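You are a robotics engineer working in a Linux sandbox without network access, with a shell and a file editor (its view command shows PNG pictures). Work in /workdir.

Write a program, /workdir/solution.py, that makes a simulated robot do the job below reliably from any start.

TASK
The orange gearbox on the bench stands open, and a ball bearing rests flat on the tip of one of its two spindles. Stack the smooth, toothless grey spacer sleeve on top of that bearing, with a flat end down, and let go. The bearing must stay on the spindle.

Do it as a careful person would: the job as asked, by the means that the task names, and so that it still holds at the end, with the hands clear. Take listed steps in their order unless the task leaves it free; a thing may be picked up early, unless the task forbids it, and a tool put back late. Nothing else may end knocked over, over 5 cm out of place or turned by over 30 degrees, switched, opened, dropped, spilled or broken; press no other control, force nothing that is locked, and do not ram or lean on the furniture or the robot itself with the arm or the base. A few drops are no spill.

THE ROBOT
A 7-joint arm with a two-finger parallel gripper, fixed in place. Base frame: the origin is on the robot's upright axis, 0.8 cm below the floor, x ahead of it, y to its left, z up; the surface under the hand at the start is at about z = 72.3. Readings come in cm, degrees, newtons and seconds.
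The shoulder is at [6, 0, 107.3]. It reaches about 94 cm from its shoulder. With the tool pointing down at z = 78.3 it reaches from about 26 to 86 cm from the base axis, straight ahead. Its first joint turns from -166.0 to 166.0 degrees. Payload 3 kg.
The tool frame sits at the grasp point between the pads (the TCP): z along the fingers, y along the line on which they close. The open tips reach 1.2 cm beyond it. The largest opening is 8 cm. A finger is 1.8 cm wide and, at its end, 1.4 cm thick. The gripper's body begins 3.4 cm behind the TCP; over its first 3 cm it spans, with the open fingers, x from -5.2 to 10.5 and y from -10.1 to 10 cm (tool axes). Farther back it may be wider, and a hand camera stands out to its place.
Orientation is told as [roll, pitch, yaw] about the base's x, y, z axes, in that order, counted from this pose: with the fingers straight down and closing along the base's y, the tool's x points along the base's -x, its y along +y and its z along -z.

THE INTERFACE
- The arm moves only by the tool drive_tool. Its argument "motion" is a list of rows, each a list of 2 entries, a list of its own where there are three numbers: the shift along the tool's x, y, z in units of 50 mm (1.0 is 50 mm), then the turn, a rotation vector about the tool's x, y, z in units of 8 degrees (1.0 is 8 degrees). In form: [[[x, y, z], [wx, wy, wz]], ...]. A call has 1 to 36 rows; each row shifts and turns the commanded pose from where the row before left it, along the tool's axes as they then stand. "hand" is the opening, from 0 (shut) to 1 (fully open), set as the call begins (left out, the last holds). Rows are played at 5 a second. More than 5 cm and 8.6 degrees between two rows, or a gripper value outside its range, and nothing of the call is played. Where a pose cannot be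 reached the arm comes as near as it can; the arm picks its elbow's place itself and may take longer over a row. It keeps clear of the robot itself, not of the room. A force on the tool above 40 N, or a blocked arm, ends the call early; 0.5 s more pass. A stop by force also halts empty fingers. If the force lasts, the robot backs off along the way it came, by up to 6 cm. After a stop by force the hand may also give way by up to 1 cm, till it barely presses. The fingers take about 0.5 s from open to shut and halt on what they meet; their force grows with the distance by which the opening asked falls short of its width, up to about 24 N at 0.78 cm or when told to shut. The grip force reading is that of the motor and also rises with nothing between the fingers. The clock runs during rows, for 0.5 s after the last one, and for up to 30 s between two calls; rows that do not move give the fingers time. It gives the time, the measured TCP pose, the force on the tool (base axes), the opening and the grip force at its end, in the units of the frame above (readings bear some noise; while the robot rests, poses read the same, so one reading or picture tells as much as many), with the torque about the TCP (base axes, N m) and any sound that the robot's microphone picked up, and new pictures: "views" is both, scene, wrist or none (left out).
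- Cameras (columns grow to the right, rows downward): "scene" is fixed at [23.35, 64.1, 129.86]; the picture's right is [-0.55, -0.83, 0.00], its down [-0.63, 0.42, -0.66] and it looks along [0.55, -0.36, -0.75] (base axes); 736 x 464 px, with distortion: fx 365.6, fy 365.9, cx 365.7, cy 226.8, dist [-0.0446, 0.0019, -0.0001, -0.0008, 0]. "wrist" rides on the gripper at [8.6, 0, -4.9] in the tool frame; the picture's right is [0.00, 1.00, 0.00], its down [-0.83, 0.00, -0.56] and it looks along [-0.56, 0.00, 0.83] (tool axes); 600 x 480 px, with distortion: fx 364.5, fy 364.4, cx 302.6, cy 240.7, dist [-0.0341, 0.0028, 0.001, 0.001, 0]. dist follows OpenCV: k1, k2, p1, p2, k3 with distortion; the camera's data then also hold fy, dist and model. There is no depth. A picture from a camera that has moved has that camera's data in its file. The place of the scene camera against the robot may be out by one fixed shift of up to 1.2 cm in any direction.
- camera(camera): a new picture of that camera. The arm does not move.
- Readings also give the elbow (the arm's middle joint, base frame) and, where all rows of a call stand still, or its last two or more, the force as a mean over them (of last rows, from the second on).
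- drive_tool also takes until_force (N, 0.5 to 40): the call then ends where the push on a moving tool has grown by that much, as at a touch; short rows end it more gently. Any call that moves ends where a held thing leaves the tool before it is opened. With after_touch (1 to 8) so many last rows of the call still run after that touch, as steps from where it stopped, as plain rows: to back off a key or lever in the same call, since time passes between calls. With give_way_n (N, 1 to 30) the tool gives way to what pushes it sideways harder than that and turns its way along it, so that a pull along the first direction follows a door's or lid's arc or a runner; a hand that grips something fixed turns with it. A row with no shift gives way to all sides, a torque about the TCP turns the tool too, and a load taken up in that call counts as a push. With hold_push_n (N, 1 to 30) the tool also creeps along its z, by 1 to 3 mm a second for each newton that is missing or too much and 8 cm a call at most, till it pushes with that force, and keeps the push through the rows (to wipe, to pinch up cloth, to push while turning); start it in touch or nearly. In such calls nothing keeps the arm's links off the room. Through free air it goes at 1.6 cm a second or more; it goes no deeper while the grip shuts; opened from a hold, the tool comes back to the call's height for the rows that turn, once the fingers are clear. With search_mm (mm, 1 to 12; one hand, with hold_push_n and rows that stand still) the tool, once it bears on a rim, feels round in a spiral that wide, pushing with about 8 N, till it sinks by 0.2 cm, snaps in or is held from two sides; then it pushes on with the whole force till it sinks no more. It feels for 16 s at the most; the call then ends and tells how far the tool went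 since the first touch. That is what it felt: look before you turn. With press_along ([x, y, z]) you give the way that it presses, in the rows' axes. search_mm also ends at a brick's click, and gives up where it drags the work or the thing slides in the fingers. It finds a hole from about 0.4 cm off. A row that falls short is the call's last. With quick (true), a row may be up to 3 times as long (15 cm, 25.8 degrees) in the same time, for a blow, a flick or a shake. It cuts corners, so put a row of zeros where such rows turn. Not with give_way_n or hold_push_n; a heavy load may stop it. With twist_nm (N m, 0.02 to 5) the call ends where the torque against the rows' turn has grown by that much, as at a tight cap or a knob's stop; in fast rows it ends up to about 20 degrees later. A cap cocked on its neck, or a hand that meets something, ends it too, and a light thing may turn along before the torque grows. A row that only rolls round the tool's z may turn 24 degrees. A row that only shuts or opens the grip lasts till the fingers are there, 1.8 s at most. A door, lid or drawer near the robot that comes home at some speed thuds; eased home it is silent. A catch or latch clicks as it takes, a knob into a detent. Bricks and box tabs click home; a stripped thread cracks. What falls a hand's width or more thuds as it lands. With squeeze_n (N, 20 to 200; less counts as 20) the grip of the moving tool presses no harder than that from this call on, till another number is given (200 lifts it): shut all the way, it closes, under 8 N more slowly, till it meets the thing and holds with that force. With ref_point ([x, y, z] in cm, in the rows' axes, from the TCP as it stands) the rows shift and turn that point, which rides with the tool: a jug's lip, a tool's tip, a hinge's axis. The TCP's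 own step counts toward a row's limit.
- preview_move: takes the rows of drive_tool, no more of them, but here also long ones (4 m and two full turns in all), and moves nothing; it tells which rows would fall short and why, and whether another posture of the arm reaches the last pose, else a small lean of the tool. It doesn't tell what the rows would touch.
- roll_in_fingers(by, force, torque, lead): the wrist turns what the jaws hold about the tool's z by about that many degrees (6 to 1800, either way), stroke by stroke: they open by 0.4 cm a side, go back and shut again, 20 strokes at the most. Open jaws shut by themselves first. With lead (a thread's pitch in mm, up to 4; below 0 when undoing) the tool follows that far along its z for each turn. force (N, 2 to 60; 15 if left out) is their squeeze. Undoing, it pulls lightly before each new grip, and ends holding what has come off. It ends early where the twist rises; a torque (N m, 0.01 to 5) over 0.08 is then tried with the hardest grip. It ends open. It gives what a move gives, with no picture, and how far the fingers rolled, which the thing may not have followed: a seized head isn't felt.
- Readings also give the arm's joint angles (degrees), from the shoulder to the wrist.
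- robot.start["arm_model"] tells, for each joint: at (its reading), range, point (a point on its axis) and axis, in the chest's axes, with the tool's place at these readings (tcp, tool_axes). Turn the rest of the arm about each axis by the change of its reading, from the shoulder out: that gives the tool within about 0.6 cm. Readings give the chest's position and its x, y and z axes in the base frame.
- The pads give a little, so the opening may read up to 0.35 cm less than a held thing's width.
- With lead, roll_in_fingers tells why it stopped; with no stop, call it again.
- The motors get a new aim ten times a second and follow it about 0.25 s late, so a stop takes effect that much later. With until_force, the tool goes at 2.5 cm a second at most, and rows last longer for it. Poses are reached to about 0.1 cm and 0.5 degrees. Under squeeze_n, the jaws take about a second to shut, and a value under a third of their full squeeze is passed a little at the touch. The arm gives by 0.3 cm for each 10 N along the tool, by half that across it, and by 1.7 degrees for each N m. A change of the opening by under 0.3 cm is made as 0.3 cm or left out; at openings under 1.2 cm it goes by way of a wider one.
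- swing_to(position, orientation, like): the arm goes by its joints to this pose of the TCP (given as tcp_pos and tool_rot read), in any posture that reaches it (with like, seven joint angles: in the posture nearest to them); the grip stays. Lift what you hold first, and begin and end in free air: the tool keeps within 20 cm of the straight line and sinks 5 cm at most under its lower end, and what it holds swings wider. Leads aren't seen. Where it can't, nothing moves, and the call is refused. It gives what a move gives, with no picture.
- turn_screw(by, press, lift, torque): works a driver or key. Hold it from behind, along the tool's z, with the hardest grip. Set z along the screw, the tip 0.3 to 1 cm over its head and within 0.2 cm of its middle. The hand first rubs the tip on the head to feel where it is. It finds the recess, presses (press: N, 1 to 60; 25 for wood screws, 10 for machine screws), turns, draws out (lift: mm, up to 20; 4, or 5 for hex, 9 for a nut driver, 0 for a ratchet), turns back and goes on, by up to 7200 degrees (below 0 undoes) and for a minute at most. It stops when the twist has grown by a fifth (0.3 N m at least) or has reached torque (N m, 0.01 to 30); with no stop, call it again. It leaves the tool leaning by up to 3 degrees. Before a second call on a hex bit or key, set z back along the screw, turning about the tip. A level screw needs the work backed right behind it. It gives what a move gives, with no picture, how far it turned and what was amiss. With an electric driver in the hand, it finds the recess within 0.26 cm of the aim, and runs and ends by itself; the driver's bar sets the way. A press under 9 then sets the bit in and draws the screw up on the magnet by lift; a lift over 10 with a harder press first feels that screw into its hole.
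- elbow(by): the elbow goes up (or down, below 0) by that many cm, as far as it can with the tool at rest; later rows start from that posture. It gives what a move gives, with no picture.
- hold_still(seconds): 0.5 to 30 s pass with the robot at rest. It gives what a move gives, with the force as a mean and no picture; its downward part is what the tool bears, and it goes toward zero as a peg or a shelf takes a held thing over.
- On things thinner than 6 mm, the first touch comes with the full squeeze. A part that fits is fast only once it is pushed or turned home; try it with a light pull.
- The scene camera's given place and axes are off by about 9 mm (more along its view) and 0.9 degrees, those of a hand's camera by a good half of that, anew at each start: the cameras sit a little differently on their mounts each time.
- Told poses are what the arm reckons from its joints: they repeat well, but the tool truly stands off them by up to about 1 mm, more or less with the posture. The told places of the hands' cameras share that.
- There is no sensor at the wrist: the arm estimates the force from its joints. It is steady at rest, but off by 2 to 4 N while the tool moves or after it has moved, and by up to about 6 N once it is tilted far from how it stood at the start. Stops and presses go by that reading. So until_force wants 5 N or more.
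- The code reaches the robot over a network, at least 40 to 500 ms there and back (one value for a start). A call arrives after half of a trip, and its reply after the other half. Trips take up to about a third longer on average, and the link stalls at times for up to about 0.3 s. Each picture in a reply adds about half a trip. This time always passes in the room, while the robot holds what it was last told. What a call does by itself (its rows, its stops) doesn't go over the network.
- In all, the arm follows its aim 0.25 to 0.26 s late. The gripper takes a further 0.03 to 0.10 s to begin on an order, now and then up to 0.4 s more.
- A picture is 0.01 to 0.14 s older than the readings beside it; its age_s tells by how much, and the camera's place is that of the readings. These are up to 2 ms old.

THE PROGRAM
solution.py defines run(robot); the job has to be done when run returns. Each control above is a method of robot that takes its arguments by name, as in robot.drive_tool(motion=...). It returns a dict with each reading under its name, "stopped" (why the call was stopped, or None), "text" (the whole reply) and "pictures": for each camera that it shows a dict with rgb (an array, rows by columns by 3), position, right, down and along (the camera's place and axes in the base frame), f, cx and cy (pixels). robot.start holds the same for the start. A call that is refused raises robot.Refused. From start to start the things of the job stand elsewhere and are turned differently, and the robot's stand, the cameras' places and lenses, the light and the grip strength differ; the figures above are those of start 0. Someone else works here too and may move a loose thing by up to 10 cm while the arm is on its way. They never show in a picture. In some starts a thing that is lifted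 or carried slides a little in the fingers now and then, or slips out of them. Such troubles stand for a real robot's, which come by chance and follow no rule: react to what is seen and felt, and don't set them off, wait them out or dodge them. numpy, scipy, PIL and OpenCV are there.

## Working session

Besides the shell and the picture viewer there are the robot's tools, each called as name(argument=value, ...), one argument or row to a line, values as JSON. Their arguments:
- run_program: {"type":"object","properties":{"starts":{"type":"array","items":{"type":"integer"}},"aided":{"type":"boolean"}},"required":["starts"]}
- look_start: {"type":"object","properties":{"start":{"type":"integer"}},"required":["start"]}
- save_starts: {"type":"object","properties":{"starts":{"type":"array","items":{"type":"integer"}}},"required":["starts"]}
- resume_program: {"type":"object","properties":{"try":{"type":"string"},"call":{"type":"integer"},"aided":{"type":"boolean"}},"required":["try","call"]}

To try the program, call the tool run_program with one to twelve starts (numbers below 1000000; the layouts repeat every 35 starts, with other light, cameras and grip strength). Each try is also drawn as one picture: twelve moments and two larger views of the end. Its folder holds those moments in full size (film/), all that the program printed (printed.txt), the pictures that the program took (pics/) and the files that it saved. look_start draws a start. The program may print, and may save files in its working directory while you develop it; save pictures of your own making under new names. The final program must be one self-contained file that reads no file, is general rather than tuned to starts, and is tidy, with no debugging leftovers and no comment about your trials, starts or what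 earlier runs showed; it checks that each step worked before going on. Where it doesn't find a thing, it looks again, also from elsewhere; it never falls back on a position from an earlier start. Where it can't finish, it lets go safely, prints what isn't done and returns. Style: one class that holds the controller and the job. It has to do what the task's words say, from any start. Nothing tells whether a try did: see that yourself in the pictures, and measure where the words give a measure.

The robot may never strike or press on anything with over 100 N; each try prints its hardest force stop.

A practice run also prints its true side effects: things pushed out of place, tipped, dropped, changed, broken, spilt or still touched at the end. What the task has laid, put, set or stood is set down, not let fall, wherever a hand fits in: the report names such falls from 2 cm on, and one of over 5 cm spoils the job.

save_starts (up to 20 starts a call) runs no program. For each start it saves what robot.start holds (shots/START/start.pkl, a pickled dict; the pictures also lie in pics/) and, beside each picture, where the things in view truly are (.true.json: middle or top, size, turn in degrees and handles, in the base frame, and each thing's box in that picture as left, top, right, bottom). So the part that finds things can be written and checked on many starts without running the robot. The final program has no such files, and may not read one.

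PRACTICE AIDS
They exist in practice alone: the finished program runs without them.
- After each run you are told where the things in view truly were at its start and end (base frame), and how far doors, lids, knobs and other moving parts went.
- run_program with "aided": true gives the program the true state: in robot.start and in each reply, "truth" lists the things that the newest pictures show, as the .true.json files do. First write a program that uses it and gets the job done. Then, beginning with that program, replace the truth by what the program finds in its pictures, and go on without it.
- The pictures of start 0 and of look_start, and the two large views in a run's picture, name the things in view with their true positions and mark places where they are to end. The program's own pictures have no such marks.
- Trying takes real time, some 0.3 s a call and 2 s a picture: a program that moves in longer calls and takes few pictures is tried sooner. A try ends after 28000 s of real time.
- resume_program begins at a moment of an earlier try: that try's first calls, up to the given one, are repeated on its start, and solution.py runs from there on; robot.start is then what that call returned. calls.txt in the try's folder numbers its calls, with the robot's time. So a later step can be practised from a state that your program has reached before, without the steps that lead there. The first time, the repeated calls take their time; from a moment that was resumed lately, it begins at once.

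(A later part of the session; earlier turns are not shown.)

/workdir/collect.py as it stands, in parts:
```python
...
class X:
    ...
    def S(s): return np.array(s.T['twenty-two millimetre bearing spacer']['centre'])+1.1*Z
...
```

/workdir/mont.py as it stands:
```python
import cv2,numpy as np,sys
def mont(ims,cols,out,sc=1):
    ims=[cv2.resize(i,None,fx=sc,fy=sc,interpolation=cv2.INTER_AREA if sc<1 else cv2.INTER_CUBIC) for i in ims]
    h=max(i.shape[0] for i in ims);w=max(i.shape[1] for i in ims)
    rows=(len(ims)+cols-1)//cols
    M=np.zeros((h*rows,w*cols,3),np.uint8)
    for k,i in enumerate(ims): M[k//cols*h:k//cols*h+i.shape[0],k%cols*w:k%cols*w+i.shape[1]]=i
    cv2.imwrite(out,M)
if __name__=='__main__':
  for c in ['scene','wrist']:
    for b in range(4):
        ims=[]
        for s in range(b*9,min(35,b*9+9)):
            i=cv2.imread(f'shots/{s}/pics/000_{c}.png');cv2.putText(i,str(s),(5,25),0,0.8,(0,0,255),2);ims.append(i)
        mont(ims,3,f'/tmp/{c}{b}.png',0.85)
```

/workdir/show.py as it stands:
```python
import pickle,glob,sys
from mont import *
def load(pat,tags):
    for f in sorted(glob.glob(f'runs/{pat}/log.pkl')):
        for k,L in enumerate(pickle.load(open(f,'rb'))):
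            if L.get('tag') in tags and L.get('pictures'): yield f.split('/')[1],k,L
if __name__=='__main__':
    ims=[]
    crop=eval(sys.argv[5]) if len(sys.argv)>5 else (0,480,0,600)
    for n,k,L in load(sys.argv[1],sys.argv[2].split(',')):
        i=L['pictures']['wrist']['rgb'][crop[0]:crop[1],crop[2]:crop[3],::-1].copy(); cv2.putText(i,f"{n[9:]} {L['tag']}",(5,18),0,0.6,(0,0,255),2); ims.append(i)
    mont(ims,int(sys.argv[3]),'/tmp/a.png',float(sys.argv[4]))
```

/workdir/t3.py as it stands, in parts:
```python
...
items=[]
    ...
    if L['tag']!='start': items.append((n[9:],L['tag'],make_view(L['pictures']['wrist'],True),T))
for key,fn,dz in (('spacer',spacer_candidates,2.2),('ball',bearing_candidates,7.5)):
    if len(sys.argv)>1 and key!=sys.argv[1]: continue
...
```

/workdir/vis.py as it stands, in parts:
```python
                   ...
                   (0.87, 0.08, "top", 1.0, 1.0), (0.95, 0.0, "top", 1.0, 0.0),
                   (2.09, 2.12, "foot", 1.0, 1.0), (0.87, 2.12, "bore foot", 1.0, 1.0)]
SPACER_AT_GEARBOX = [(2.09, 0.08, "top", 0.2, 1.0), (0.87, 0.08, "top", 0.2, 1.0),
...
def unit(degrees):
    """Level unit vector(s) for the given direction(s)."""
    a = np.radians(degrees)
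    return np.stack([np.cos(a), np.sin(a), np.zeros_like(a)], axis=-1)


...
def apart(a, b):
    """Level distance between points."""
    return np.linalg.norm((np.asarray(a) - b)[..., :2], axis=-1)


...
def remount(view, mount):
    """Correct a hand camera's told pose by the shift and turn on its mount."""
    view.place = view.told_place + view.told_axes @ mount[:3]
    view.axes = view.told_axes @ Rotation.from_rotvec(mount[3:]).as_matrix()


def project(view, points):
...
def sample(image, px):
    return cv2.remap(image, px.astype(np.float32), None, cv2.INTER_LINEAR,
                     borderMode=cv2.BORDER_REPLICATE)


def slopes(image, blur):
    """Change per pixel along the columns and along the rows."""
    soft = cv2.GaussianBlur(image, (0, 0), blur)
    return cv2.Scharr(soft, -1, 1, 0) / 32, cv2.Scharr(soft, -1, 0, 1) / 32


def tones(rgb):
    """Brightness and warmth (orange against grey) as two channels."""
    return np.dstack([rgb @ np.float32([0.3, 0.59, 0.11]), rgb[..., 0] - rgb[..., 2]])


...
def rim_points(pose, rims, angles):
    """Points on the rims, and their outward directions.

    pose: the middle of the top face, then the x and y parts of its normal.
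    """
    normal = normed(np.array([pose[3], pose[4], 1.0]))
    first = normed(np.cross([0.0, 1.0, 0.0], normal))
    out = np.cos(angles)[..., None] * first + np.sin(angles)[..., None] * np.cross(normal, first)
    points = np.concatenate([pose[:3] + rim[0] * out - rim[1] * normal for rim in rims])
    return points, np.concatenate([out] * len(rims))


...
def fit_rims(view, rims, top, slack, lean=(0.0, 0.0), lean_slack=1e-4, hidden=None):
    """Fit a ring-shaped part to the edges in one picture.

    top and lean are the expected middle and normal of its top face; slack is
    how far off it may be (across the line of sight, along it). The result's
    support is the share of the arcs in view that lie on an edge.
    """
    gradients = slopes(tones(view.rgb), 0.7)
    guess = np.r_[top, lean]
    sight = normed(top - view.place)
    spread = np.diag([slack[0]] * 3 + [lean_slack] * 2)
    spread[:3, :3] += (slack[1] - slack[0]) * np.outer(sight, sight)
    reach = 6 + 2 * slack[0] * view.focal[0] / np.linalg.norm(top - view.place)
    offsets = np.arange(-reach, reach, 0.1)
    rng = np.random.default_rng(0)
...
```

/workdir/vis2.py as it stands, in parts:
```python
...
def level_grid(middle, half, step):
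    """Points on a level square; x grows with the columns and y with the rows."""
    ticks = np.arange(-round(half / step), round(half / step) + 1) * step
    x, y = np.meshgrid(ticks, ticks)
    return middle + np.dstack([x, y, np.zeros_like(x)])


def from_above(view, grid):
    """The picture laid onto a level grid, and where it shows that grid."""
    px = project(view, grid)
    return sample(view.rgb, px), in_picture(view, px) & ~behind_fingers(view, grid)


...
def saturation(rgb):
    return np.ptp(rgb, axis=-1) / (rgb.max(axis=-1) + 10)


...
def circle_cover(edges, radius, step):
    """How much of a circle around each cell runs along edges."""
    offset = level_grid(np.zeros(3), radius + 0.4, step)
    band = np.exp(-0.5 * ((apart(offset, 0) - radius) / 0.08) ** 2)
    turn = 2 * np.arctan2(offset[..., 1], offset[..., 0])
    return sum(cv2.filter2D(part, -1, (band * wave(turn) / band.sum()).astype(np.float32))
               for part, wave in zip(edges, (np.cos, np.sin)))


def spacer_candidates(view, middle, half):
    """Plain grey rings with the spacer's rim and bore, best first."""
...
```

View /tmp/a.png

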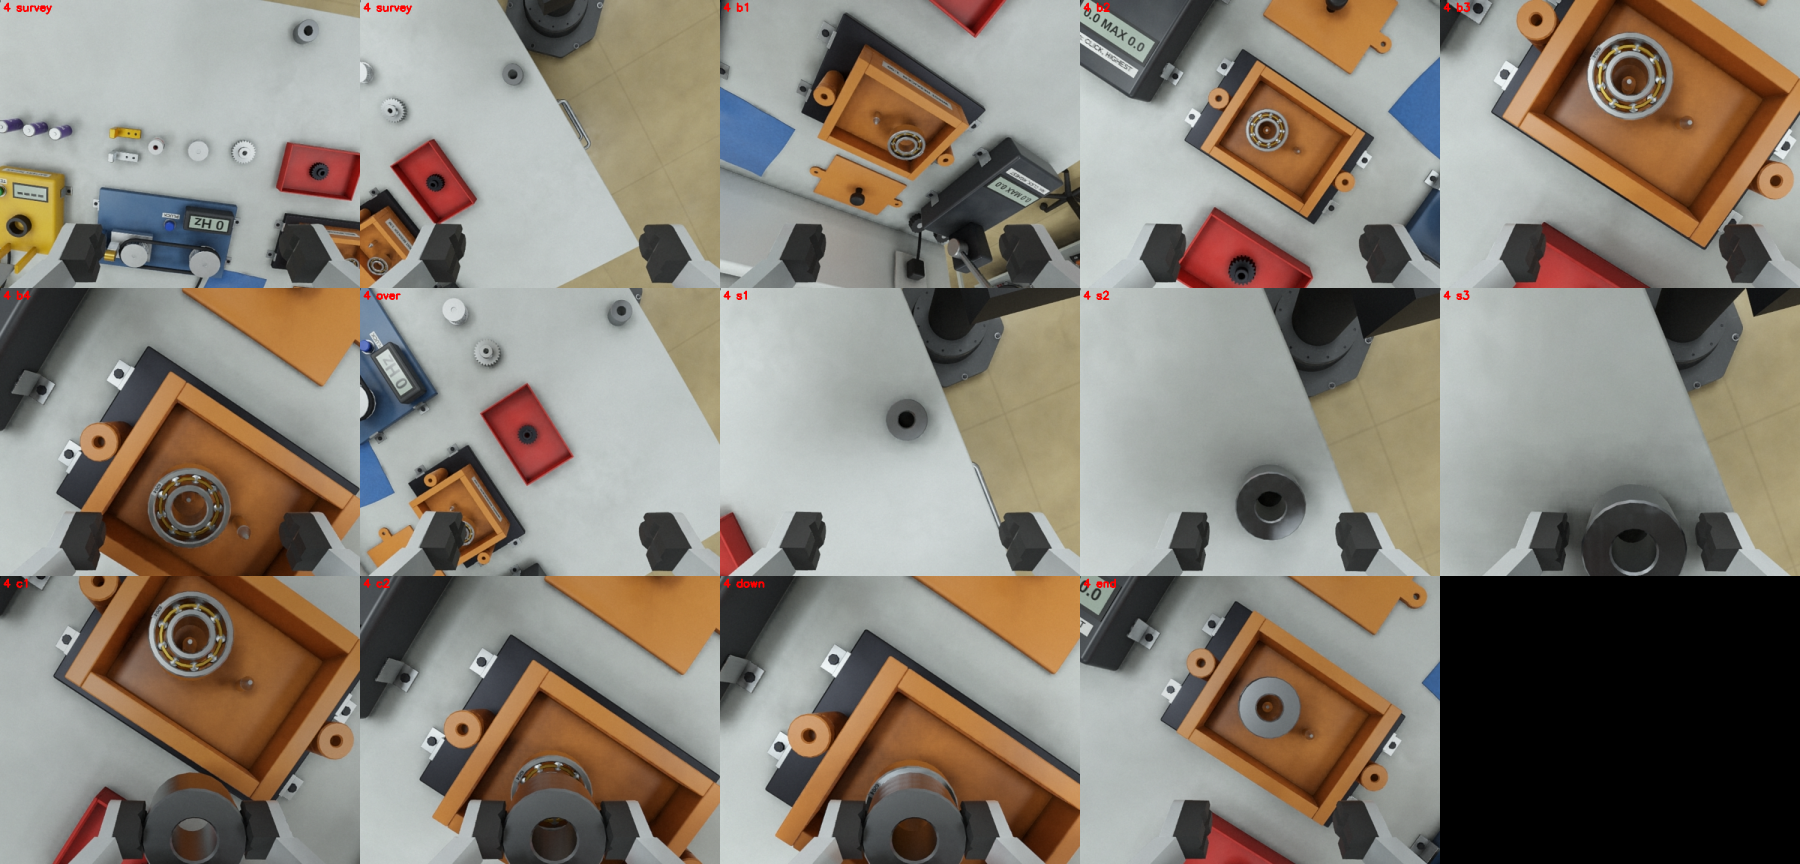

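```bash
cd /workdir && ls runs/008_start9 && cat > /tmp/g.py <<'E'
import json,numpy as np,pickle
for s in range(35):
    T={}
    for c in ('scene','wrist'): T.update({t['name']:t for t in json.load(open(f'shots/{s}/pics/000_{c}.true.json'))['things']})
    g=lambda k:[t for n,t in T.items() if k in n]
    if not g('ball'): print(s,'no bearing'); continue
    B=np.array(g('ball')[0]['centre']);S=np.array(g('spacer')[0]['centre'])
    a=np.radians(g('ball')[0]['yaw']+180); u=np.array([np.cos(a),np.sin(a),0]); v=np.array([-u[1],u[0],0])
    f=lambda P:(int(round((P-B)@u)),int(round((P-B)@v)))
    d=pickle.load(open(f'shots/{s}/start.pkl','rb'))
    print(s,'S',f(S),'sh',f(np.array([6,0,0])),'tcp',f(np.array(d['tcp_pos'])),round(d['tcp_pos'][2]-S[2]+1.1),'yaw-az',round(d['tool_rot'][2]-np.degrees(np.arctan2(d['tcp_pos'][1],d['tcp_pos'][0]-6))),'azB',round(np.degrees(np.arctan2(B[1],B[0]-6))),[ (n.split()[-1][:4],f(np.array(t['centre']))) for n,t in T.items() if 'bearing' not in n] if s<3 else '')
L=pickle.load(open('runs/008_start4/log.pkl','rb'))
for l in L:
    if l['stopped']: print(l['stopped']); print(l.keys())
print({k:v for k,v in L[1]['pictures']['wrist'].items() if k!='rgb'})
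E
python3 /tmp/g.py; python3 t3.py spacer
```

```text
calls.txt
film
film.png
log.pkl
pics
printed.txt
solution.py
0 S (-38, 20) sh (-74, -28) tcp (-39, 11) 33 yaw-az -51 azB 24 [('pini', (-19, 17)), ('tray', (-19, 17)), ('gear', (-21, -1)), ('pull', (-20, -11))]
1 S (-47, 11) sh (-68, -43) tcp (-47, -5) 26 yaw-az -56 azB 27 [('pini', (-37, -2)), ('tray', (-37, -2)), ('gear', (-40, -20)), ('pull', (-39, -30)), ('draw', (-35, -1)), ('coup', (-39, -39))]
2 S (-37, -26) sh (-72, -46) tcp (-38, -18) 28 yaw-az -44 azB 37 [('gear', (-26, -20)), ('pull', (-25, -30)), ('pini', (-24, -2)), ('tray', (-24, -2)), ('coup', (-25, -39)), ('draw', (-35, -2))]
3 S (-36, -29) sh (-70, -32) tcp (-40, -15) 30 yaw-az -28 azB 23 
4 S (-47, -19) sh (-72, -47) tcp (-32, -29) 27 yaw-az -31 azB 40 
5 S (-39, 17) sh (-65, -28) tcp (-66, 8) 28 yaw-az -85 azB 17 
6 S (-36, -13) sh (-65, -30) tcp (-32, 5) 28 yaw-az -49 azB 27 
7 S (-44, -27) sh (-70, -39) tcp (-31, -30) 30 yaw-az -14 azB 30 
8 S (-43, -26) sh (-76, 18) tcp (-50, -26) 35 yaw-az -31 azB 77 
9 S (-33, -9) sh (-71, -47) tcp (-33, -34) 27 yaw-az -16 azB 31 
10 S (-34, 15) sh (-75, -39) tcp (-35, -6) 28 yaw-az -43 azB 32 
11 S (-34, -11) sh (-67, -42) tcp (-44, 1) 28 yaw-az -60 azB 30 
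12 S (-45, 22) sh (-65, -30) tcp (-34, 11) 28 yaw-az -48 azB 20 
13 S (-42, -19) sh (-72, -32) tcp (-35, -40) 27 yaw-az 12 azB 23 
14 S (-41, -3) sh (-67, -48) tcp (-63, 4) 31 yaw-az -92 azB 42 
15 S (-13, -12) sh (-74, -31) tcp (-45, 12) 35 yaw-az -52 azB 18 
16 S (-41, -3) sh (-68, -29) tcp (-39, 14) 35 yaw-az -57 azB 24 
17 S (-37, 28) sh (-65, -36) tcp (-29, -22) 33 yaw-az -25 azB 34 
18 S (-39, -14) sh (-68, -39) tcp (-35, -11) 32 yaw-az -37 azB 26 
19 S (-28, 22) sh (-67, -35) tcp (-47, -1) 30 yaw-az -61 azB 29 
20 S (-31, -6) sh (-74, -40) tcp (-42, -10) 29 yaw-az -43 azB 28 
21 S (-34, 15) sh (-65, -35) tcp (-31, -8) 36 yaw-az -41 azB 30 
22 S (-39, -9) sh (-68, -29) tcp (-35, -22) 34 yaw-az -16 azB 28 
23 S (-49, -9) sh (-77, -40) tcp (-62, 0) 33 yaw-az -68 azB 27 
24 S (-22, -3) sh (-66, -40) tcp (-30, -40) 30 yaw-az -5 azB 37 
25 S (-49, -24) sh (-79, 0) tcp (-41, -26) 25 yaw-az -61 azB 96 
26 S (-42, -11) sh (-78, -16) tcp (-37, -17) 26 yaw-az 7 azB 6 
27 S (-41, 2) sh (-65, -32) tcp (-19, -11) 34 yaw-az -27 azB 28 
28 S (-45, -29) sh (-72, -34) tcp (-49, 3) 35 yaw-az 29 azB -62 
29 S (-47, 6) sh (-65, -47) tcp (-47, -6) 30 yaw-az -61 azB 31 
30 no bearing
31 S (-36, -26) sh (-70, -43) tcp (-38, -17) 29 yaw-az -33 azB 26 
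32 S (-39, 5) sh (-66, -35) tcp (-25, -22) 30 yaw-az -18 azB 29 
33 S (-33, -25) sh (-70, -41) tcp (-52, -2) 25 yaw-az -60 azB 26 
34 S (-43, -16) sh (-76, 23) tcp (-37, 26) 33 yaw-az -97 azB 77 
stopped in row 9: the force on the tool changed by as much as was asked; the commanded pose now lies on the row's line, as far along as the tool got
dict_keys(['stopped', 'text', 'clock', 'tcp_pos', 'tool_rot', 'force', 'wrist_torque', 'finger_gap', 'gripper_force', 'joint angles', 'elbow', "joints allow a turn about the tool's z of", 'chest position', 'chest axes', 'stopped in row 9', 'truth', 'pictures', 'tag'])
{'position': array([ 46.35,  10.85, 119.65]), 'right': array([-2.541e-01,  9.672e-01, -8.000e-04]), 'down': array([0.9451, 0.2484, 0.2124]), 'along': array([ 0.2056,  0.0531, -0.9772]), 'f': 364.5, 'cx': 302.6, 'cy': 240.7, 'fy': 364.4, 'dist': array([-0.0341,  0.0028,  0.001 ,  0.001 ,  0.    ]), 'model': 'radial', 'age_s': 0.042}
spacer 0.9422071754932404
  scene 34 med 0.72 low [(0.42, '26'), (0.46, '18'), (0.5, '1'), (0.52, '13')] FALSE [(0.57, '19', '?'), (0.53, '32', 'earing'), (0.52, '12', '?'), (0.51, '17', '?')]
  wrist 25 med 0.64 low [(0.0, '13'), (0.52, '20'), (0.55, '33'), (0.56, '25')] FALSE [(0.62, '29', '?'), (0.56, '10', '?'), (0.53, '0', '?'), (0.51, '16', '?')]
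  survey 23 med 0.75 low [(0.55, '7'), (0.56, '23'), (0.58, '2'), (0.63, '9')] FALSE [(0.58, '28', 'pinion'), (0.55, '8', '?'), (0.51, '23', 'pinion'), (0.51, '1', 'pinion')]
  s1 22 med 0.845 low [(0.61, '1'), (0.62, '17'), (0.66, '8'), (0.69, '5')] FALSE [(0.42, '9', 'pinion'), (0.42, '9', 'pinion'), (0.42, '9', 'pinion'), (0.39, '9', 'pinion')]
  over 12 med 0.74 low [(0.57, '2'), (0.67, '13'), (0.71, '6'), (0.72, '6')] FALSE [(0.53, '7', 'pinion'), (0.52, '2', 'pinion'), (0.51, '17', 'pinion'), (0.5, '9', 'pinion')]
```

```bash
cd /workdir && cat > t4.py <<'E'
exec(open('t3.py').read().split('for key,fn')[0])
from mont import mont
F=[];P=[]
for n,tag,v,T in items:
    t=[t for k,t in T.items() if 'spacer' in k]
    if not t or t[0]['tilt'] not in (0,180): continue
    c=np.array(t[0]['centre']); C=spacer_candidates(v,np.array([35,15,73.7]),90)
    C=[x for x in C if 20<apart(x[1],[6,0,0])<85]
    for s,p in C[:3]:
        im=sample(v.rgb,project(v,level_grid(p,6,.08)))[...,::-1].astype(np.uint8).copy()
        cv2.putText(im,f'{n} {tag[:3]} {s:.2f}',(2,12),0,.45,(0,0,255),1)
        (P if apart(p,c)<6 else F).append((s,im))
F.sort(key=lambda x:-x[0]);P.sort(key=lambda x:x[0])
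mont([i for s,i in F[:72:2]]+[i for s,i in P[:24]],12,'/tmp/a.png')
E
python3 t4.py
```

```text
(no output)
```

View /tmp/a.png

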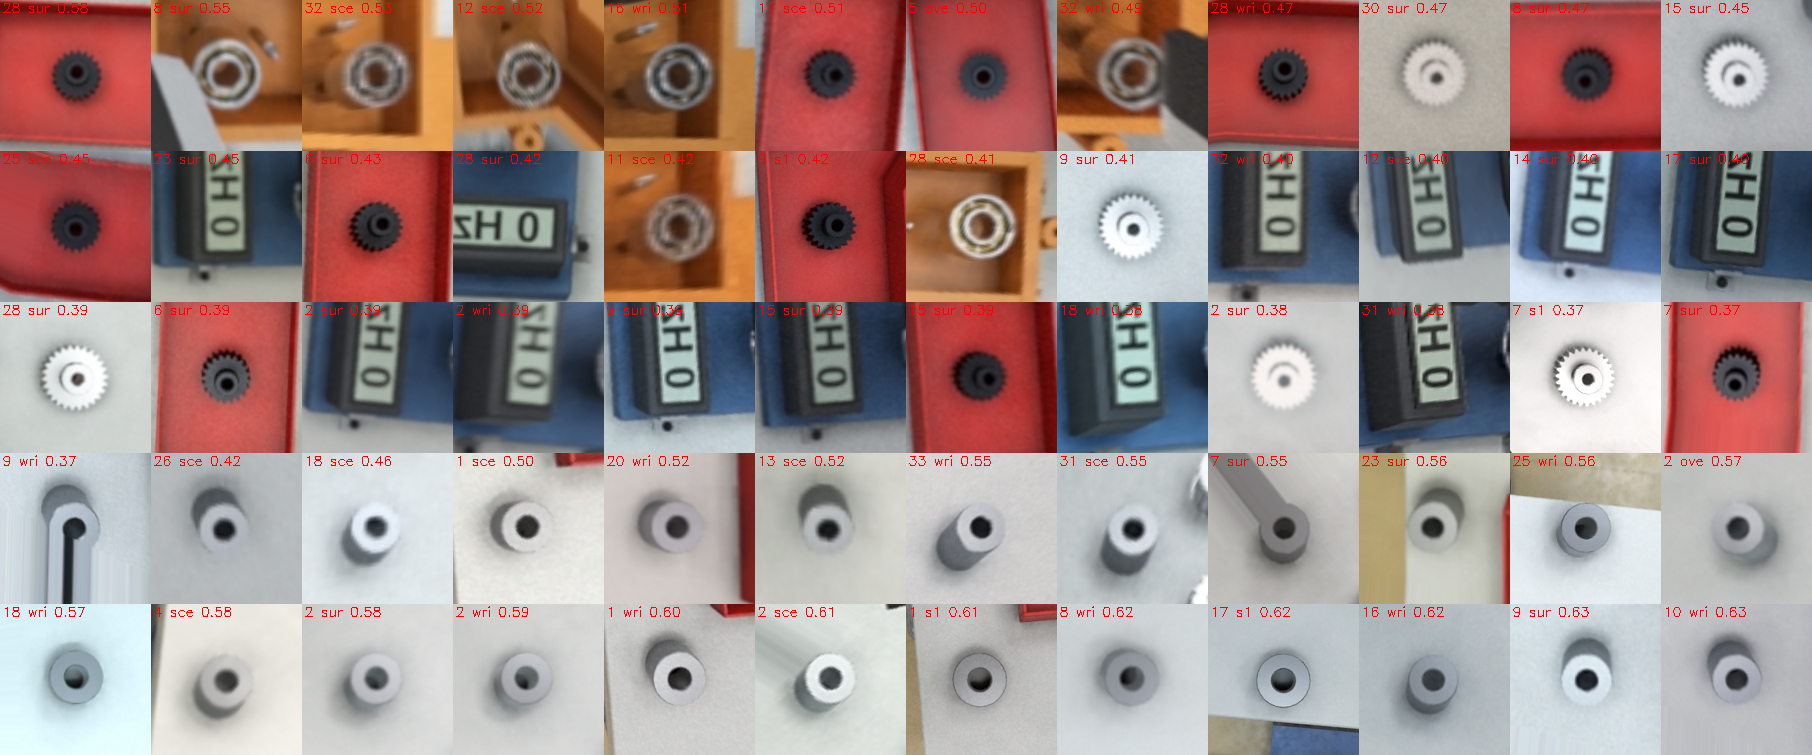

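```bash
cd /workdir && cat > t4.py <<'E'
exec(open('t3.py').read().split('for key,fn')[0])
D=collections.defaultdict(list)
for n,tag,v,T in items:
    t=[t for k,t in T.items() if 'spacer' in k]
    if not t or t[0]['tilt'] not in (0,180): continue
    c=np.array(t[0]['centre']); C=spacer_candidates(v,np.array([35,15,73.7]),90)
    C=[x for x in C if 20<apart(x[1],[6,0,0])<85 and x[0]>.25]
    for s,p in C:
        step=.125; g=level_grid(p,5,step); rgb=sample(v.rgb,project(v,g)); light=np.log(rgb.mean(-1)+25); gx,gy=slopes(light,.8); sl=np.hypot(gx,gy)
        r=apart(g,p); m=lambda a,i,o:a[(r>=i)&(r<=o)].mean()
        near=min(T.values(),key=lambda t:apart(p,t['centre']))
        name=near['name'][-6:] if apart(p,near['centre'])<6 else '?'
        D[name].append([s,m(rgb.mean(-1),1.15,1.85)/np.percentile(v.rgb.mean(-1),75),m(sl,1.35,1.65)/m(sl,.75,1.05),m(sl,1.35,1.65),m(light,1.15,1.85)-m(light,.5,.8),m(saturation(rgb),1.15,1.85)])
np.set_printoptions(suppress=True,precision=3)
for k,d in D.items(): print(k,len(d)); print(np.percentile(d,[0,5,50,95,100],axis=0).T)
E
python3 t4.py
```

```text
spacer 120
[[0.365 0.545 0.732 0.887 0.955]
 [0.465 0.52  0.753 1.158 1.357]
 [0.008 0.012 0.03  0.097 0.16 ]
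 [0.002 0.003 0.007 0.02  0.044]
 [0.43  0.57  0.927 1.219 1.417]
 [0.009 0.015 0.06  0.142 0.169]]
earing 12
[[0.259 0.263 0.413 0.52  0.526]
 [0.454 0.487 0.56  0.788 0.828]
 [0.364 0.381 0.505 0.629 0.633]
 [0.023 0.031 0.081 0.133 0.154]
 [0.266 0.302 0.549 0.683 0.773]
 [0.047 0.056 0.124 0.198 0.21 ]]
pinion 56
[[0.251 0.259 0.351 0.516 0.575]
 [0.157 0.176 0.248 0.338 0.389]
 [0.175 0.242 0.365 0.505 0.692]
 [0.02  0.028 0.044 0.07  0.086]
 [0.133 0.206 0.37  0.616 0.684]
 [0.102 0.139 0.191 0.225 0.238]]
r gear 61
[[0.253 0.255 0.311 0.407 0.488]
 [0.579 0.606 0.784 1.191 1.278]
 [0.115 0.21  0.413 0.536 0.616]
 [0.009 0.014 0.036 0.051 0.056]
 [0.021 0.088 0.14  0.187 0.247]
 [0.002 0.007 0.046 0.109 0.146]]
? 70
[[0.253 0.261 0.365 0.475 0.571]
 [0.176 0.235 0.716 1.162 1.199]
 [0.204 0.272 0.427 0.601 0.635]
 [0.016 0.023 0.067 0.094 0.102]
 [0.07  0.163 0.36  0.579 0.746]
 [0.011 0.029 0.085 0.198 0.234]]
drawer 1
[[0.362 0.362 0.362 0.362 0.362]
 [0.265 0.265 0.265 0.265 0.265]
 [0.302 0.302 0.302 0.302 0.302]
 [0.042 0.042 0.042 0.042 0.042]
 [0.445 0.445 0.445 0.445 0.445]
 [0.172 0.172 0.172 0.172 0.172]]
upling 6
[[0.253 0.257 0.276 0.29  0.291]
 [0.872 0.874 0.91  0.941 0.949]
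 [0.213 0.215 0.225 0.295 0.308]
 [0.025 0.025 0.027 0.036 0.038]
 [0.183 0.188 0.236 0.278 0.29 ]
 [0.019 0.02  0.032 0.066 0.071]]
```

```bash
cd /workdir && mkdir -p src && cat > src/a_vision.py <<'E'
"""Stack the spacer sleeve on the bearing that balances on a gearbox spindle.

Lengths are in cm and angles in degrees, in the robot's base frame. A tool pose
is [x, y, z, roll, pitch, yaw]. The hand's turn is its yaw counted from the
arm's direction: at 0 the camera is on the robot's side, at 180 on the far side.
"""
from types import SimpleNamespace

import cv2
import numpy as np
from scipy import ndimage
from scipy.optimize import least_squares
from scipy.sparse import coo_matrix
from scipy.sparse.csgraph import dijkstra
from scipy.spatial.transform import Rotation

UP = np.array([0.0, 0.0, 1.0])

# The robot.
SHOULDER = np.array([6.0, 0.0, 107.3])
NOMINAL_BENCH = 72.0    # only aims the first looks; the height is then measured
GRIP_TILT = 30.0        # gives the reach to the gearbox, with the camera looking down
TIP_DROP = 1.5          # the fingertips lie this far under the TCP at that tilt
TIP_CLEARANCE = 0.45    # fingertips over the bench while they grip
AJAR = 0.7              # an opening that just clears the spacer

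# The parts. A rim is (radius, depth under the top face, kind, weight of the
# brightness step, weight of the orange-to-grey step).
SPACER_R, SPACER_H, SPACER_BORE = 2.1, 2.2, 0.9
BEARING_OVER_BENCH = 7.5
SPACER_ON_BENCH = [(2.09, 0.08, "top", 1.0, 1.0), (2.01, 0.0, "top", 1.0, 0.0),
                   (0.87, 0.08, "top", 1.0, 1.0), (0.95, 0.0, "top", 1.0, 0.0),
                   (2.09, 2.12, "foot", 1.0, 1.0), (0.87, 2.12, "bore foot", 1.0, 1.0)]
SPACER_AT_GEARBOX = [(2.09, 0.08, "top", 0.2, 1.0), (0.87, 0.08, "top", 0.2, 1.0),
                     (2.09, 2.12, "foot", 1.0, 1.0), (0.87, 2.12, "bore foot", 1.0, 1.0)]
BEARING = [(2.34, 0.06, "top", 0.2, 1.0), (2.0, 0.0, "top", 1.0, 1.0),
           (1.35, 0.0, "top", 1.0, 1.0), (1.0, 0.06, "top", 0.2, 1.0)]


# ------------------------------------------------------------------ geometry

def unit(degrees):
    """Level unit vector(s) for the given direction(s)."""
    a = np.radians(degrees)
    return np.stack([np.cos(a), np.sin(a), np.zeros_like(a)], axis=-1)


def direction(vector):
    return np.degrees(np.arctan2(vector[1], vector[0]))


def normed(v):
    return v / np.maximum(np.linalg.norm(v, axis=-1, keepdims=True), 1e-9)


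def at_height(place, z):
    """A point or a pose, moved to the height z."""
    return np.r_[place[:2], z, place[3:]]


def raised(place, by):
    return at_height(place, place[2] + by)


def apart(a, b):
    """Level distance between points or poses."""
    return np.linalg.norm(a[..., :2] - b[..., :2], axis=-1)


def azimuth(place):
    return direction(place[:3] - SHOULDER)


def pose_at(point, turn, tilt=GRIP_TILT):
    return np.r_[point, 0.0, tilt, azimuth(point) + turn]


def rotation(pose):
    return Rotation.from_euler("xyz", pose[3:], degrees=True)


def tool_axes(pose):
    return rotation(pose).as_matrix() * [-1.0, 1.0, -1.0]


def to_polar(pose):
    """[distance from the shoulder, azimuth, z, roll, pitch, turn] of a pose."""
    turn = (pose[5] - azimuth(pose) + 135) % 360 - 135
    return np.r_[apart(pose, SHOULDER), azimuth(pose), pose[2:5], turn]


def from_polar(polar):
    return np.r_[(SHOULDER + polar[0] * unit(polar[1]))[:2], polar[2:5], polar[5] + polar[1]]


def rows_through(pose, goals, step):
    """drive_tool rows that lead round the robot from a pose through the goals."""
    rows = []
    for goal in goals:
        start, end = to_polar(pose), to_polar(goal)
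        out, swing, up, roll, pitch, turn = end - start
        way = np.linalg.norm([out, np.radians(swing) * max(start[0], end[0]), up])
        count = np.ceil(max(1, way / step, np.linalg.norm([roll, pitch, turn + swing]) / 7))
        for polar in np.linspace(start, end, int(count) + 1)[1:]:
            following, axes = from_polar(polar), tool_axes(pose)
            twist = Rotation.from_matrix(axes.T @ tool_axes(following)).as_rotvec(degrees=True)
            rows.append([((following - pose)[:3] @ axes / 5).tolist(), (twist / 8).tolist()])
            pose = following
    return rows


def turn_range(place):
    """The turns that the tilted hand can take low over the bench at a place."""
    distance = apart(place, SHOULDER)
    return (np.interp(distance, [55, 63, 73, 80], [-70, 10, 100, 170]),
            np.interp(distance, [48, 62], [120, 200]))


# ------------------------------------------------------------------- cameras

def make_view(picture, on_hand):
    axes = np.array([picture[k] for k in ("right", "down", "along")], float).T
    place = np.array(picture["position"], float)
    return SimpleNamespace(
        rgb=np.asarray(picture["rgb"], np.float32), on_hand=on_hand,
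        told_axes=axes, told_place=place, axes=axes, place=place,
        focal=np.array([picture["f"], picture.get("fy", picture["f"])]),
        middle=np.array([picture["cx"], picture["cy"]]),
        dist=np.array(picture.get("dist", np.zeros(5)), float))


def remount(view, mount):
    """Correct a hand camera's told pose by the shift and turn on its mount."""
    view.place = view.told_place + view.told_axes @ mount[:3]
    view.axes = view.told_axes @ Rotation.from_rotvec(mount[3:]).as_matrix()
    return view


def in_camera(view, points):
    return (points - view.place) @ view.axes


def project(view, points):
    q = in_camera(view, points)
    x, y = (np.clip(q[..., i] / np.maximum(q[..., 2], 1e-3), -1.5, 1.5) for i in (0, 1))
    k1, k2, p1, p2, k3 = view.dist
    r2 = x * x + y * y
    gain = 1 + r2 * (k1 + r2 * (k2 + r2 * k3))
    bent = np.stack([x * gain + 2 * p1 * x * y + p2 * (r2 + 2 * x * x),
                     y * gain + 2 * p2 * x * y + p1 * (r2 + 2 * y * y)], axis=-1)
    return bent * view.focal + view.middle


def in_picture(view, px, margin=2):
    size = np.array(view.rgb.shape[1::-1])
    return np.all((px > margin) & (px < size - 1 - margin), axis=-1)


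def behind_fingers(view, points):
    """Where the open fingers may stand in the hand camera's way."""
    q = in_camera(view, points)
    return view.on_hand & (q[..., 1] > 0.25 * q[..., 2]) & (abs(q[..., 0]) > 0.22 * q[..., 2])


def sample(image, px):
    return cv2.remap(image, px.astype(np.float32), None, cv2.INTER_LINEAR,
                     borderMode=cv2.BORDER_REPLICATE)


def slopes(image, blur):
    """Change per pixel along the columns and along the rows."""
    soft = cv2.GaussianBlur(image, (0, 0), blur)
    return cv2.Scharr(soft, -1, 1, 0) / 32, cv2.Scharr(soft, -1, 0, 1) / 32


def tones(rgb):
    """Brightness and warmth (orange against grey) as two channels."""
    return np.dstack([rgb @ np.float32([0.3, 0.59, 0.11]), rgb[..., 0] - rgb[..., 2]])


def lightness(rgb):
    return np.log(rgb.mean(axis=-1) + 25)


def saturation(rgb):
    return np.ptp(rgb, axis=-1) / (rgb.max(axis=-1) + 10)


def solve_mount(sightings):
    """The hand camera's mount error and the place of the one point it has sighted.

    A sighting is a view and that point in the view's own axes.
    """
    def misfit(x):
        errors = [x[:6] / [0.3, 0.3, 0.8, 0.008, 0.008, 0.008], [x[9] / 0.005]]
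        for view, seen in sightings:
            miss = in_camera(remount(view, x[:6]), x[6:9]) - seen * (1 + x[9])
            sight, distance = normed(seen), np.linalg.norm(seen)
            errors.append((miss - sight * (miss @ sight)) / (0.015 + 0.0012 * distance))
            errors.append([miss @ sight / (0.02 + 0.0004 * distance ** 2)])
        return np.concatenate(errors)

    view, seen = sightings[-1]
    x = least_squares(misfit, np.r_[np.zeros(6), view.place + view.axes @ seen, 0.0]).x
    return x[:6], x[6:9]


# --------------------------------------------------------------- rim fitting

def rim_points(state, rims, angles):
    """Points on the rims, and their outward directions.

    state: the middle of the top face, then the x and y parts of its normal.
    """
    normal = normed(np.array([state[3], state[4], 1.0]))
    first = normed(np.cross([0.0, 1.0, 0.0], normal))
    out = np.cos(angles)[..., None] * first + np.sin(angles)[..., None] * np.cross(normal, first)
    points = np.concatenate([state[:3] + rim[0] * out - rim[1] * normal for rim in rims])
    return points, np.concatenate([out] * len(rims))


def rim_profiles(view, gradients, state, rims, offsets, hidden):
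    """Edge strength across each visible arc, and how the arcs move with the state."""
    arcs, each = 20, 7
    angles = np.arange(arcs * each).reshape(arcs, each) * 2 * np.pi / (arcs * each)
    points, out = rim_points(state, rims, angles)
    px = project(view, points)
    along = normed(project(view, rim_points(state, rims, angles + 0.01)[0]) - px)
    across = along[..., ::-1] * [1, -1]
    kind = np.repeat([rim[2] for rim in rims], arcs)[:, None]
    ray = normed(view.place - points)
    exit_point = points + ray * ((state[2] - points[..., 2]) / ray[..., 2])[..., None]
    seen = in_picture(view, px, 3)
    seen &= (kind != "foot") | ((out * ray).sum(-1) > 0.08)
    seen &= (kind != "bore foot") | (apart(exit_point, state) < SPACER_BORE - 0.15)
    if hidden is not None:
        seen &= ~hidden(points)
    keep = seen.all(axis=1)
    moves = np.stack([((project(view, rim_points(state + step, rims, angles)[0]) - px)
                       * across).sum(-1).mean(-1) / 1e-3 for step in np.eye(5) * 1e-3], axis=-1)
    probes = (px[:, :, None] + across[:, :, None] * offsets[:, None]).reshape(-1, len(offsets), 2)
    steps = sum(sample(g, probes).reshape(*px.shape[:2], -1, 2) * across[..., i, None, None]
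                for i, g in enumerate(gradients)).mean(axis=1)
    weights = np.repeat([rim[3:] for rim in rims], arcs, axis=0)[:, None]
    return np.linalg.norm(steps * weights, axis=-1)[keep], moves[keep]


def vote_on_edges(strength, moves, offsets, change, width):
    """The step, found by a narrowing random search, that lays most arcs on edges."""
    rng = np.random.default_rng(0)
    votes = strength / (ndimage.maximum_filter1d(strength, 80, axis=1) + 1.5)
    best = np.zeros((1, 5))
    for size, blur, kept in ((1.0, 20, 150), (0.2, 12, 60), (0.08, 5, 20), (0.03, 2, 1)):
        tried = best[rng.integers(len(best), size=5000)] + rng.normal(0, width * size, (5000, 5))
        tried = np.vstack([best, tried])
        index = np.clip((tried @ moves.T - offsets[0]) * 10 + 0.5, 0, len(offsets) - 1).astype(int)
        score = ndimage.gaussian_filter1d(votes, blur, axis=1)[np.arange(len(votes)), index]
        best = tried[np.argsort(0.2 * ((change + tried) ** 2).sum(1) - score.sum(1))[:kept]]
    return best[0]


def settle_on_edges(strength, moves, offsets, change):
    """The step that lays the arcs on their nearest edges, and the share that agree."""
    crest = strength >= ndimage.maximum_filter1d(strength, 15, axis=1)
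    peak = np.argmax(crest * strength * np.exp(-0.5 * (offsets / 1.5) ** 2), axis=1)
    height = strength[np.arange(len(peak)), peak]
    cap = np.maximum(strength - 0.7 * height[:, None], 0) * (abs(offsets - offsets[peak, None]) < 1.5)
    shift = (cap * offsets).sum(axis=1) / (cap.sum(axis=1) + 1e-9)
    trust = height / (height + 2.0) / 0.4
    step = least_squares(lambda d: np.r_[(moves @ d - shift) * trust, change + d],
                         np.zeros(5), loss="cauchy", f_scale=1.5).x
    return step, np.mean((abs(moves @ step - shift) < 1.0) & (height > 1.0))


def fit_rims(view, rims, top, slack, normal=UP, lean_slack=1e-4, hidden=None):
    """Fit a ring-shaped part to the edges in one picture.

    top and normal are where its top face is expected; slack is how far off it
    may be (across the line of sight, along it). The result's support is the
    share of the arcs in view that lie on an edge.
    """
    gradients = slopes(tones(view.rgb), 0.7)
    guess = np.r_[top, normal[:2] / normal[2]]
    sight = normed(top - view.place)
    spread = np.diag([slack[0]] * 3 + [lean_slack] * 2)
    spread[:3, :3] += (slack[1] - slack[0]) * np.outer(sight, sight)
    reach = 6 + 2 * slack[0] * view.focal[0] / np.linalg.norm(top - view.place)
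    offsets = np.arange(-reach, reach, 0.1)
    change, support = np.zeros(5), 0.0
    for width in (1.0, 0.5, 0.0, 0.0):
        strength, moves = rim_profiles(view, gradients, guess + spread @ change, rims, offsets, hidden)
        if len(strength) < 4:
            break
        if width:
            step = vote_on_edges(strength, moves @ spread, offsets, change, width)
        else:
            step, support = settle_on_edges(strength, moves @ spread, offsets, change)
        change = change + step
    state = guess + spread @ change
    return SimpleNamespace(top=state[:3], normal=normed(np.r_[state[3:], 1.0]), support=support)


# ----------------------------------------------------------- maps from above

def level_grid(middle, half, step):
    """Points on a level square; x grows with the columns and y with the rows."""
    ticks = np.arange(-round(half / step), round(half / step) + 1) * step
    x, y = np.meshgrid(ticks, ticks)
    return middle + np.dstack([x, y, np.zeros_like(x)])


def from_above(view, grid):
    """The picture laid onto a level grid, and where it shows that grid."""
    px = project(view, grid)
    return sample(view.rgb, px), in_picture(view, px) & ~behind_fingers(view, grid)


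def ring_mean(image, inner, outer, step):
    radius = np.linalg.norm(level_grid(0, outer, step), axis=-1)
    kernel = ((radius >= inner) & (radius <= outer)).astype(np.float32)
    return cv2.filter2D(image.astype(np.float32), -1, kernel / kernel.sum())


def circle_cover(edges, radius, step):
    """How much of a circle around each cell runs along edges."""
    offset = level_grid(0, radius + 0.4, step)
    band = np.exp(-0.5 * ((np.linalg.norm(offset, axis=-1) - radius) / 0.08) ** 2)
    turn = 2 * np.arctan2(offset[..., 1], offset[..., 0])
    cover = sum(cv2.filter2D(part, -1, (band * wave(turn) / band.sum()).astype(np.float32))
                for part, wave in zip(edges, (np.cos, np.sin)))
    return np.maximum(cover, 0)


def peaks(score, grid, step, least, reach):
    """The places within reach where a score peaks, best first."""
    top = (score >= ndimage.maximum_filter(score, int(4 / step))) & (score > least)
    places = grid[top][np.argsort(-score[top])]
    return [place for place in places if 15 < apart(place, SHOULDER) < reach]


def bearing_candidates(view, middle, half):
    """Grey rings of the bearing's size with orange around them."""
    step = 0.25
    grid = level_grid(middle, half, step)
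    rgb, shown = from_above(view, grid)
    hue = (rgb[..., 1] - rgb[..., 2]) / np.maximum(rgb[..., 0] - rgb[..., 2], 1)
    paint = np.clip((saturation(rgb) - 0.3) / 0.25, 0, 1) * (hue > 0.2) * (hue < 0.68)
    steel = np.clip((0.55 - saturation(rgb)) / 0.35, 0, 1) * np.clip(rgb[..., 2] / 40 - 1, 0, 1)
    around = ring_mean(paint * shown, 2.7, 4.6, step) / (ring_mean(shown, 2.7, 4.6, step) + 0.05)
    score = ring_mean(steel * shown, 1.9, 2.4, step) * np.clip(2 * around - 0.9, 0, 1)
    return peaks(score * shown, grid, step, 0.35, 96)


def spacer_candidates(view, middle, half):
    """Grey rings with the spacer's rim and bore and a plain face between them."""
    step = 0.125
    grid = level_grid(middle, half, step)
    px = project(view, grid)
    rgb = sample(view.rgb, px)
    light = lightness(rgb)
    gx, gy = slopes(light, 0.8)
    slope = np.hypot(gx, gy)
    edges = np.array([gx * gx - gy * gy, 2 * gx * gy]) / (slope ** 2 + 0.012 ** 2)
    hollow = ring_mean(light, 1.15, 1.85, step) - ring_mean(light, 0.5, 0.8, step)
    rough = ring_mean(slope, 1.35, 1.65, step) / (ring_mean(slope, 0.75, 1.05, step) + 1e-3)
    score = (circle_cover(edges, SPACER_R, step) * circle_cover(edges, SPACER_BORE, step)
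             * np.clip(0.3 + 2 * hollow, 0, 1) * np.clip(1.5 - 4 * rough, 0, 1)
             * np.clip(3 - 10 * ring_mean(saturation(rgb), 1.15, 1.85, step), 0, 1))
    return peaks(score * in_picture(view, px, 5), grid, step, 0.35, 86)


def bare_bench(view, middle, half):
    """Which cells of a 0.25 cm grid show nothing but the plain bench top."""
    rgb, shown = from_above(view, level_grid(middle, half, 0.25))
    light = lightness(rgb)
    plain = shown & (np.hypot(*slopes(light, 0.7)) < 0.035) & (saturation(rgb) < 0.2)
    if not plain.any():
        return plain
    plain &= light > np.percentile(light[plain], 70) - 0.45
    patches, _ = ndimage.label(ndimage.binary_opening(plain, iterations=2))
    return (patches > 0) & (np.bincount(patches.ravel())[patches] > 500)


def cheapest_path(cost, start, end):
    """The cells (row, column) of the cheapest way across a map."""
    cells = np.arange(cost.size).reshape(cost.shape)
    steps = ((0, 1), (1, 0), (1, 1), (1, -1))
    here = np.tile(cells[1:-1, 1:-1].ravel(), len(steps))
    there = np.concatenate([np.roll(cells, step, (0, 1))[1:-1, 1:-1].ravel() for step in steps])
    length = np.repeat(np.linalg.norm(steps, axis=1), len(here) // len(steps))
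    graph = coo_matrix((length * (cost.flat[here] + cost.flat[there]), (here, there)), (cost.size,) * 2)
    _, before = dijkstra(graph.tocsr(), False, cells[end], return_predecessors=True)
    path = [cells[start]]
    while before[path[-1]] >= 0:
        path.append(before[path[-1]])
    return np.unravel_index(path, cost.shape)
E
cat > t5.py <<'E'
import sys; sys.path.insert(0,'src')
from a_vision import *
from show import load
from mont import mont
ims=[]
for n,k,L in load('00[78]*',sys.argv[1].split(',')):
    t=[t for t in L['truth'] if 'spacer' in t['name']]
    if not t: continue
    c=np.array(t[0]['centre'])-1.1*UP; v=make_view(L['pictures']['wrist'],True)
    h=float(sys.argv[2])
    rgb,sh=from_above(v,level_grid(c,h,.25)); b=bare_bench(v,c,h)
    rgb[b]=rgb[b]*[.6,1,.6]; rgb[~sh]*=.3
    ims.append(rgb[...,::-1].astype(np.uint8))
mont(ims[:24],6,'/tmp/a.png',300/ims[0].shape[0])
E
python3 t5.py over,s1 25
```

```text
(no output)
```

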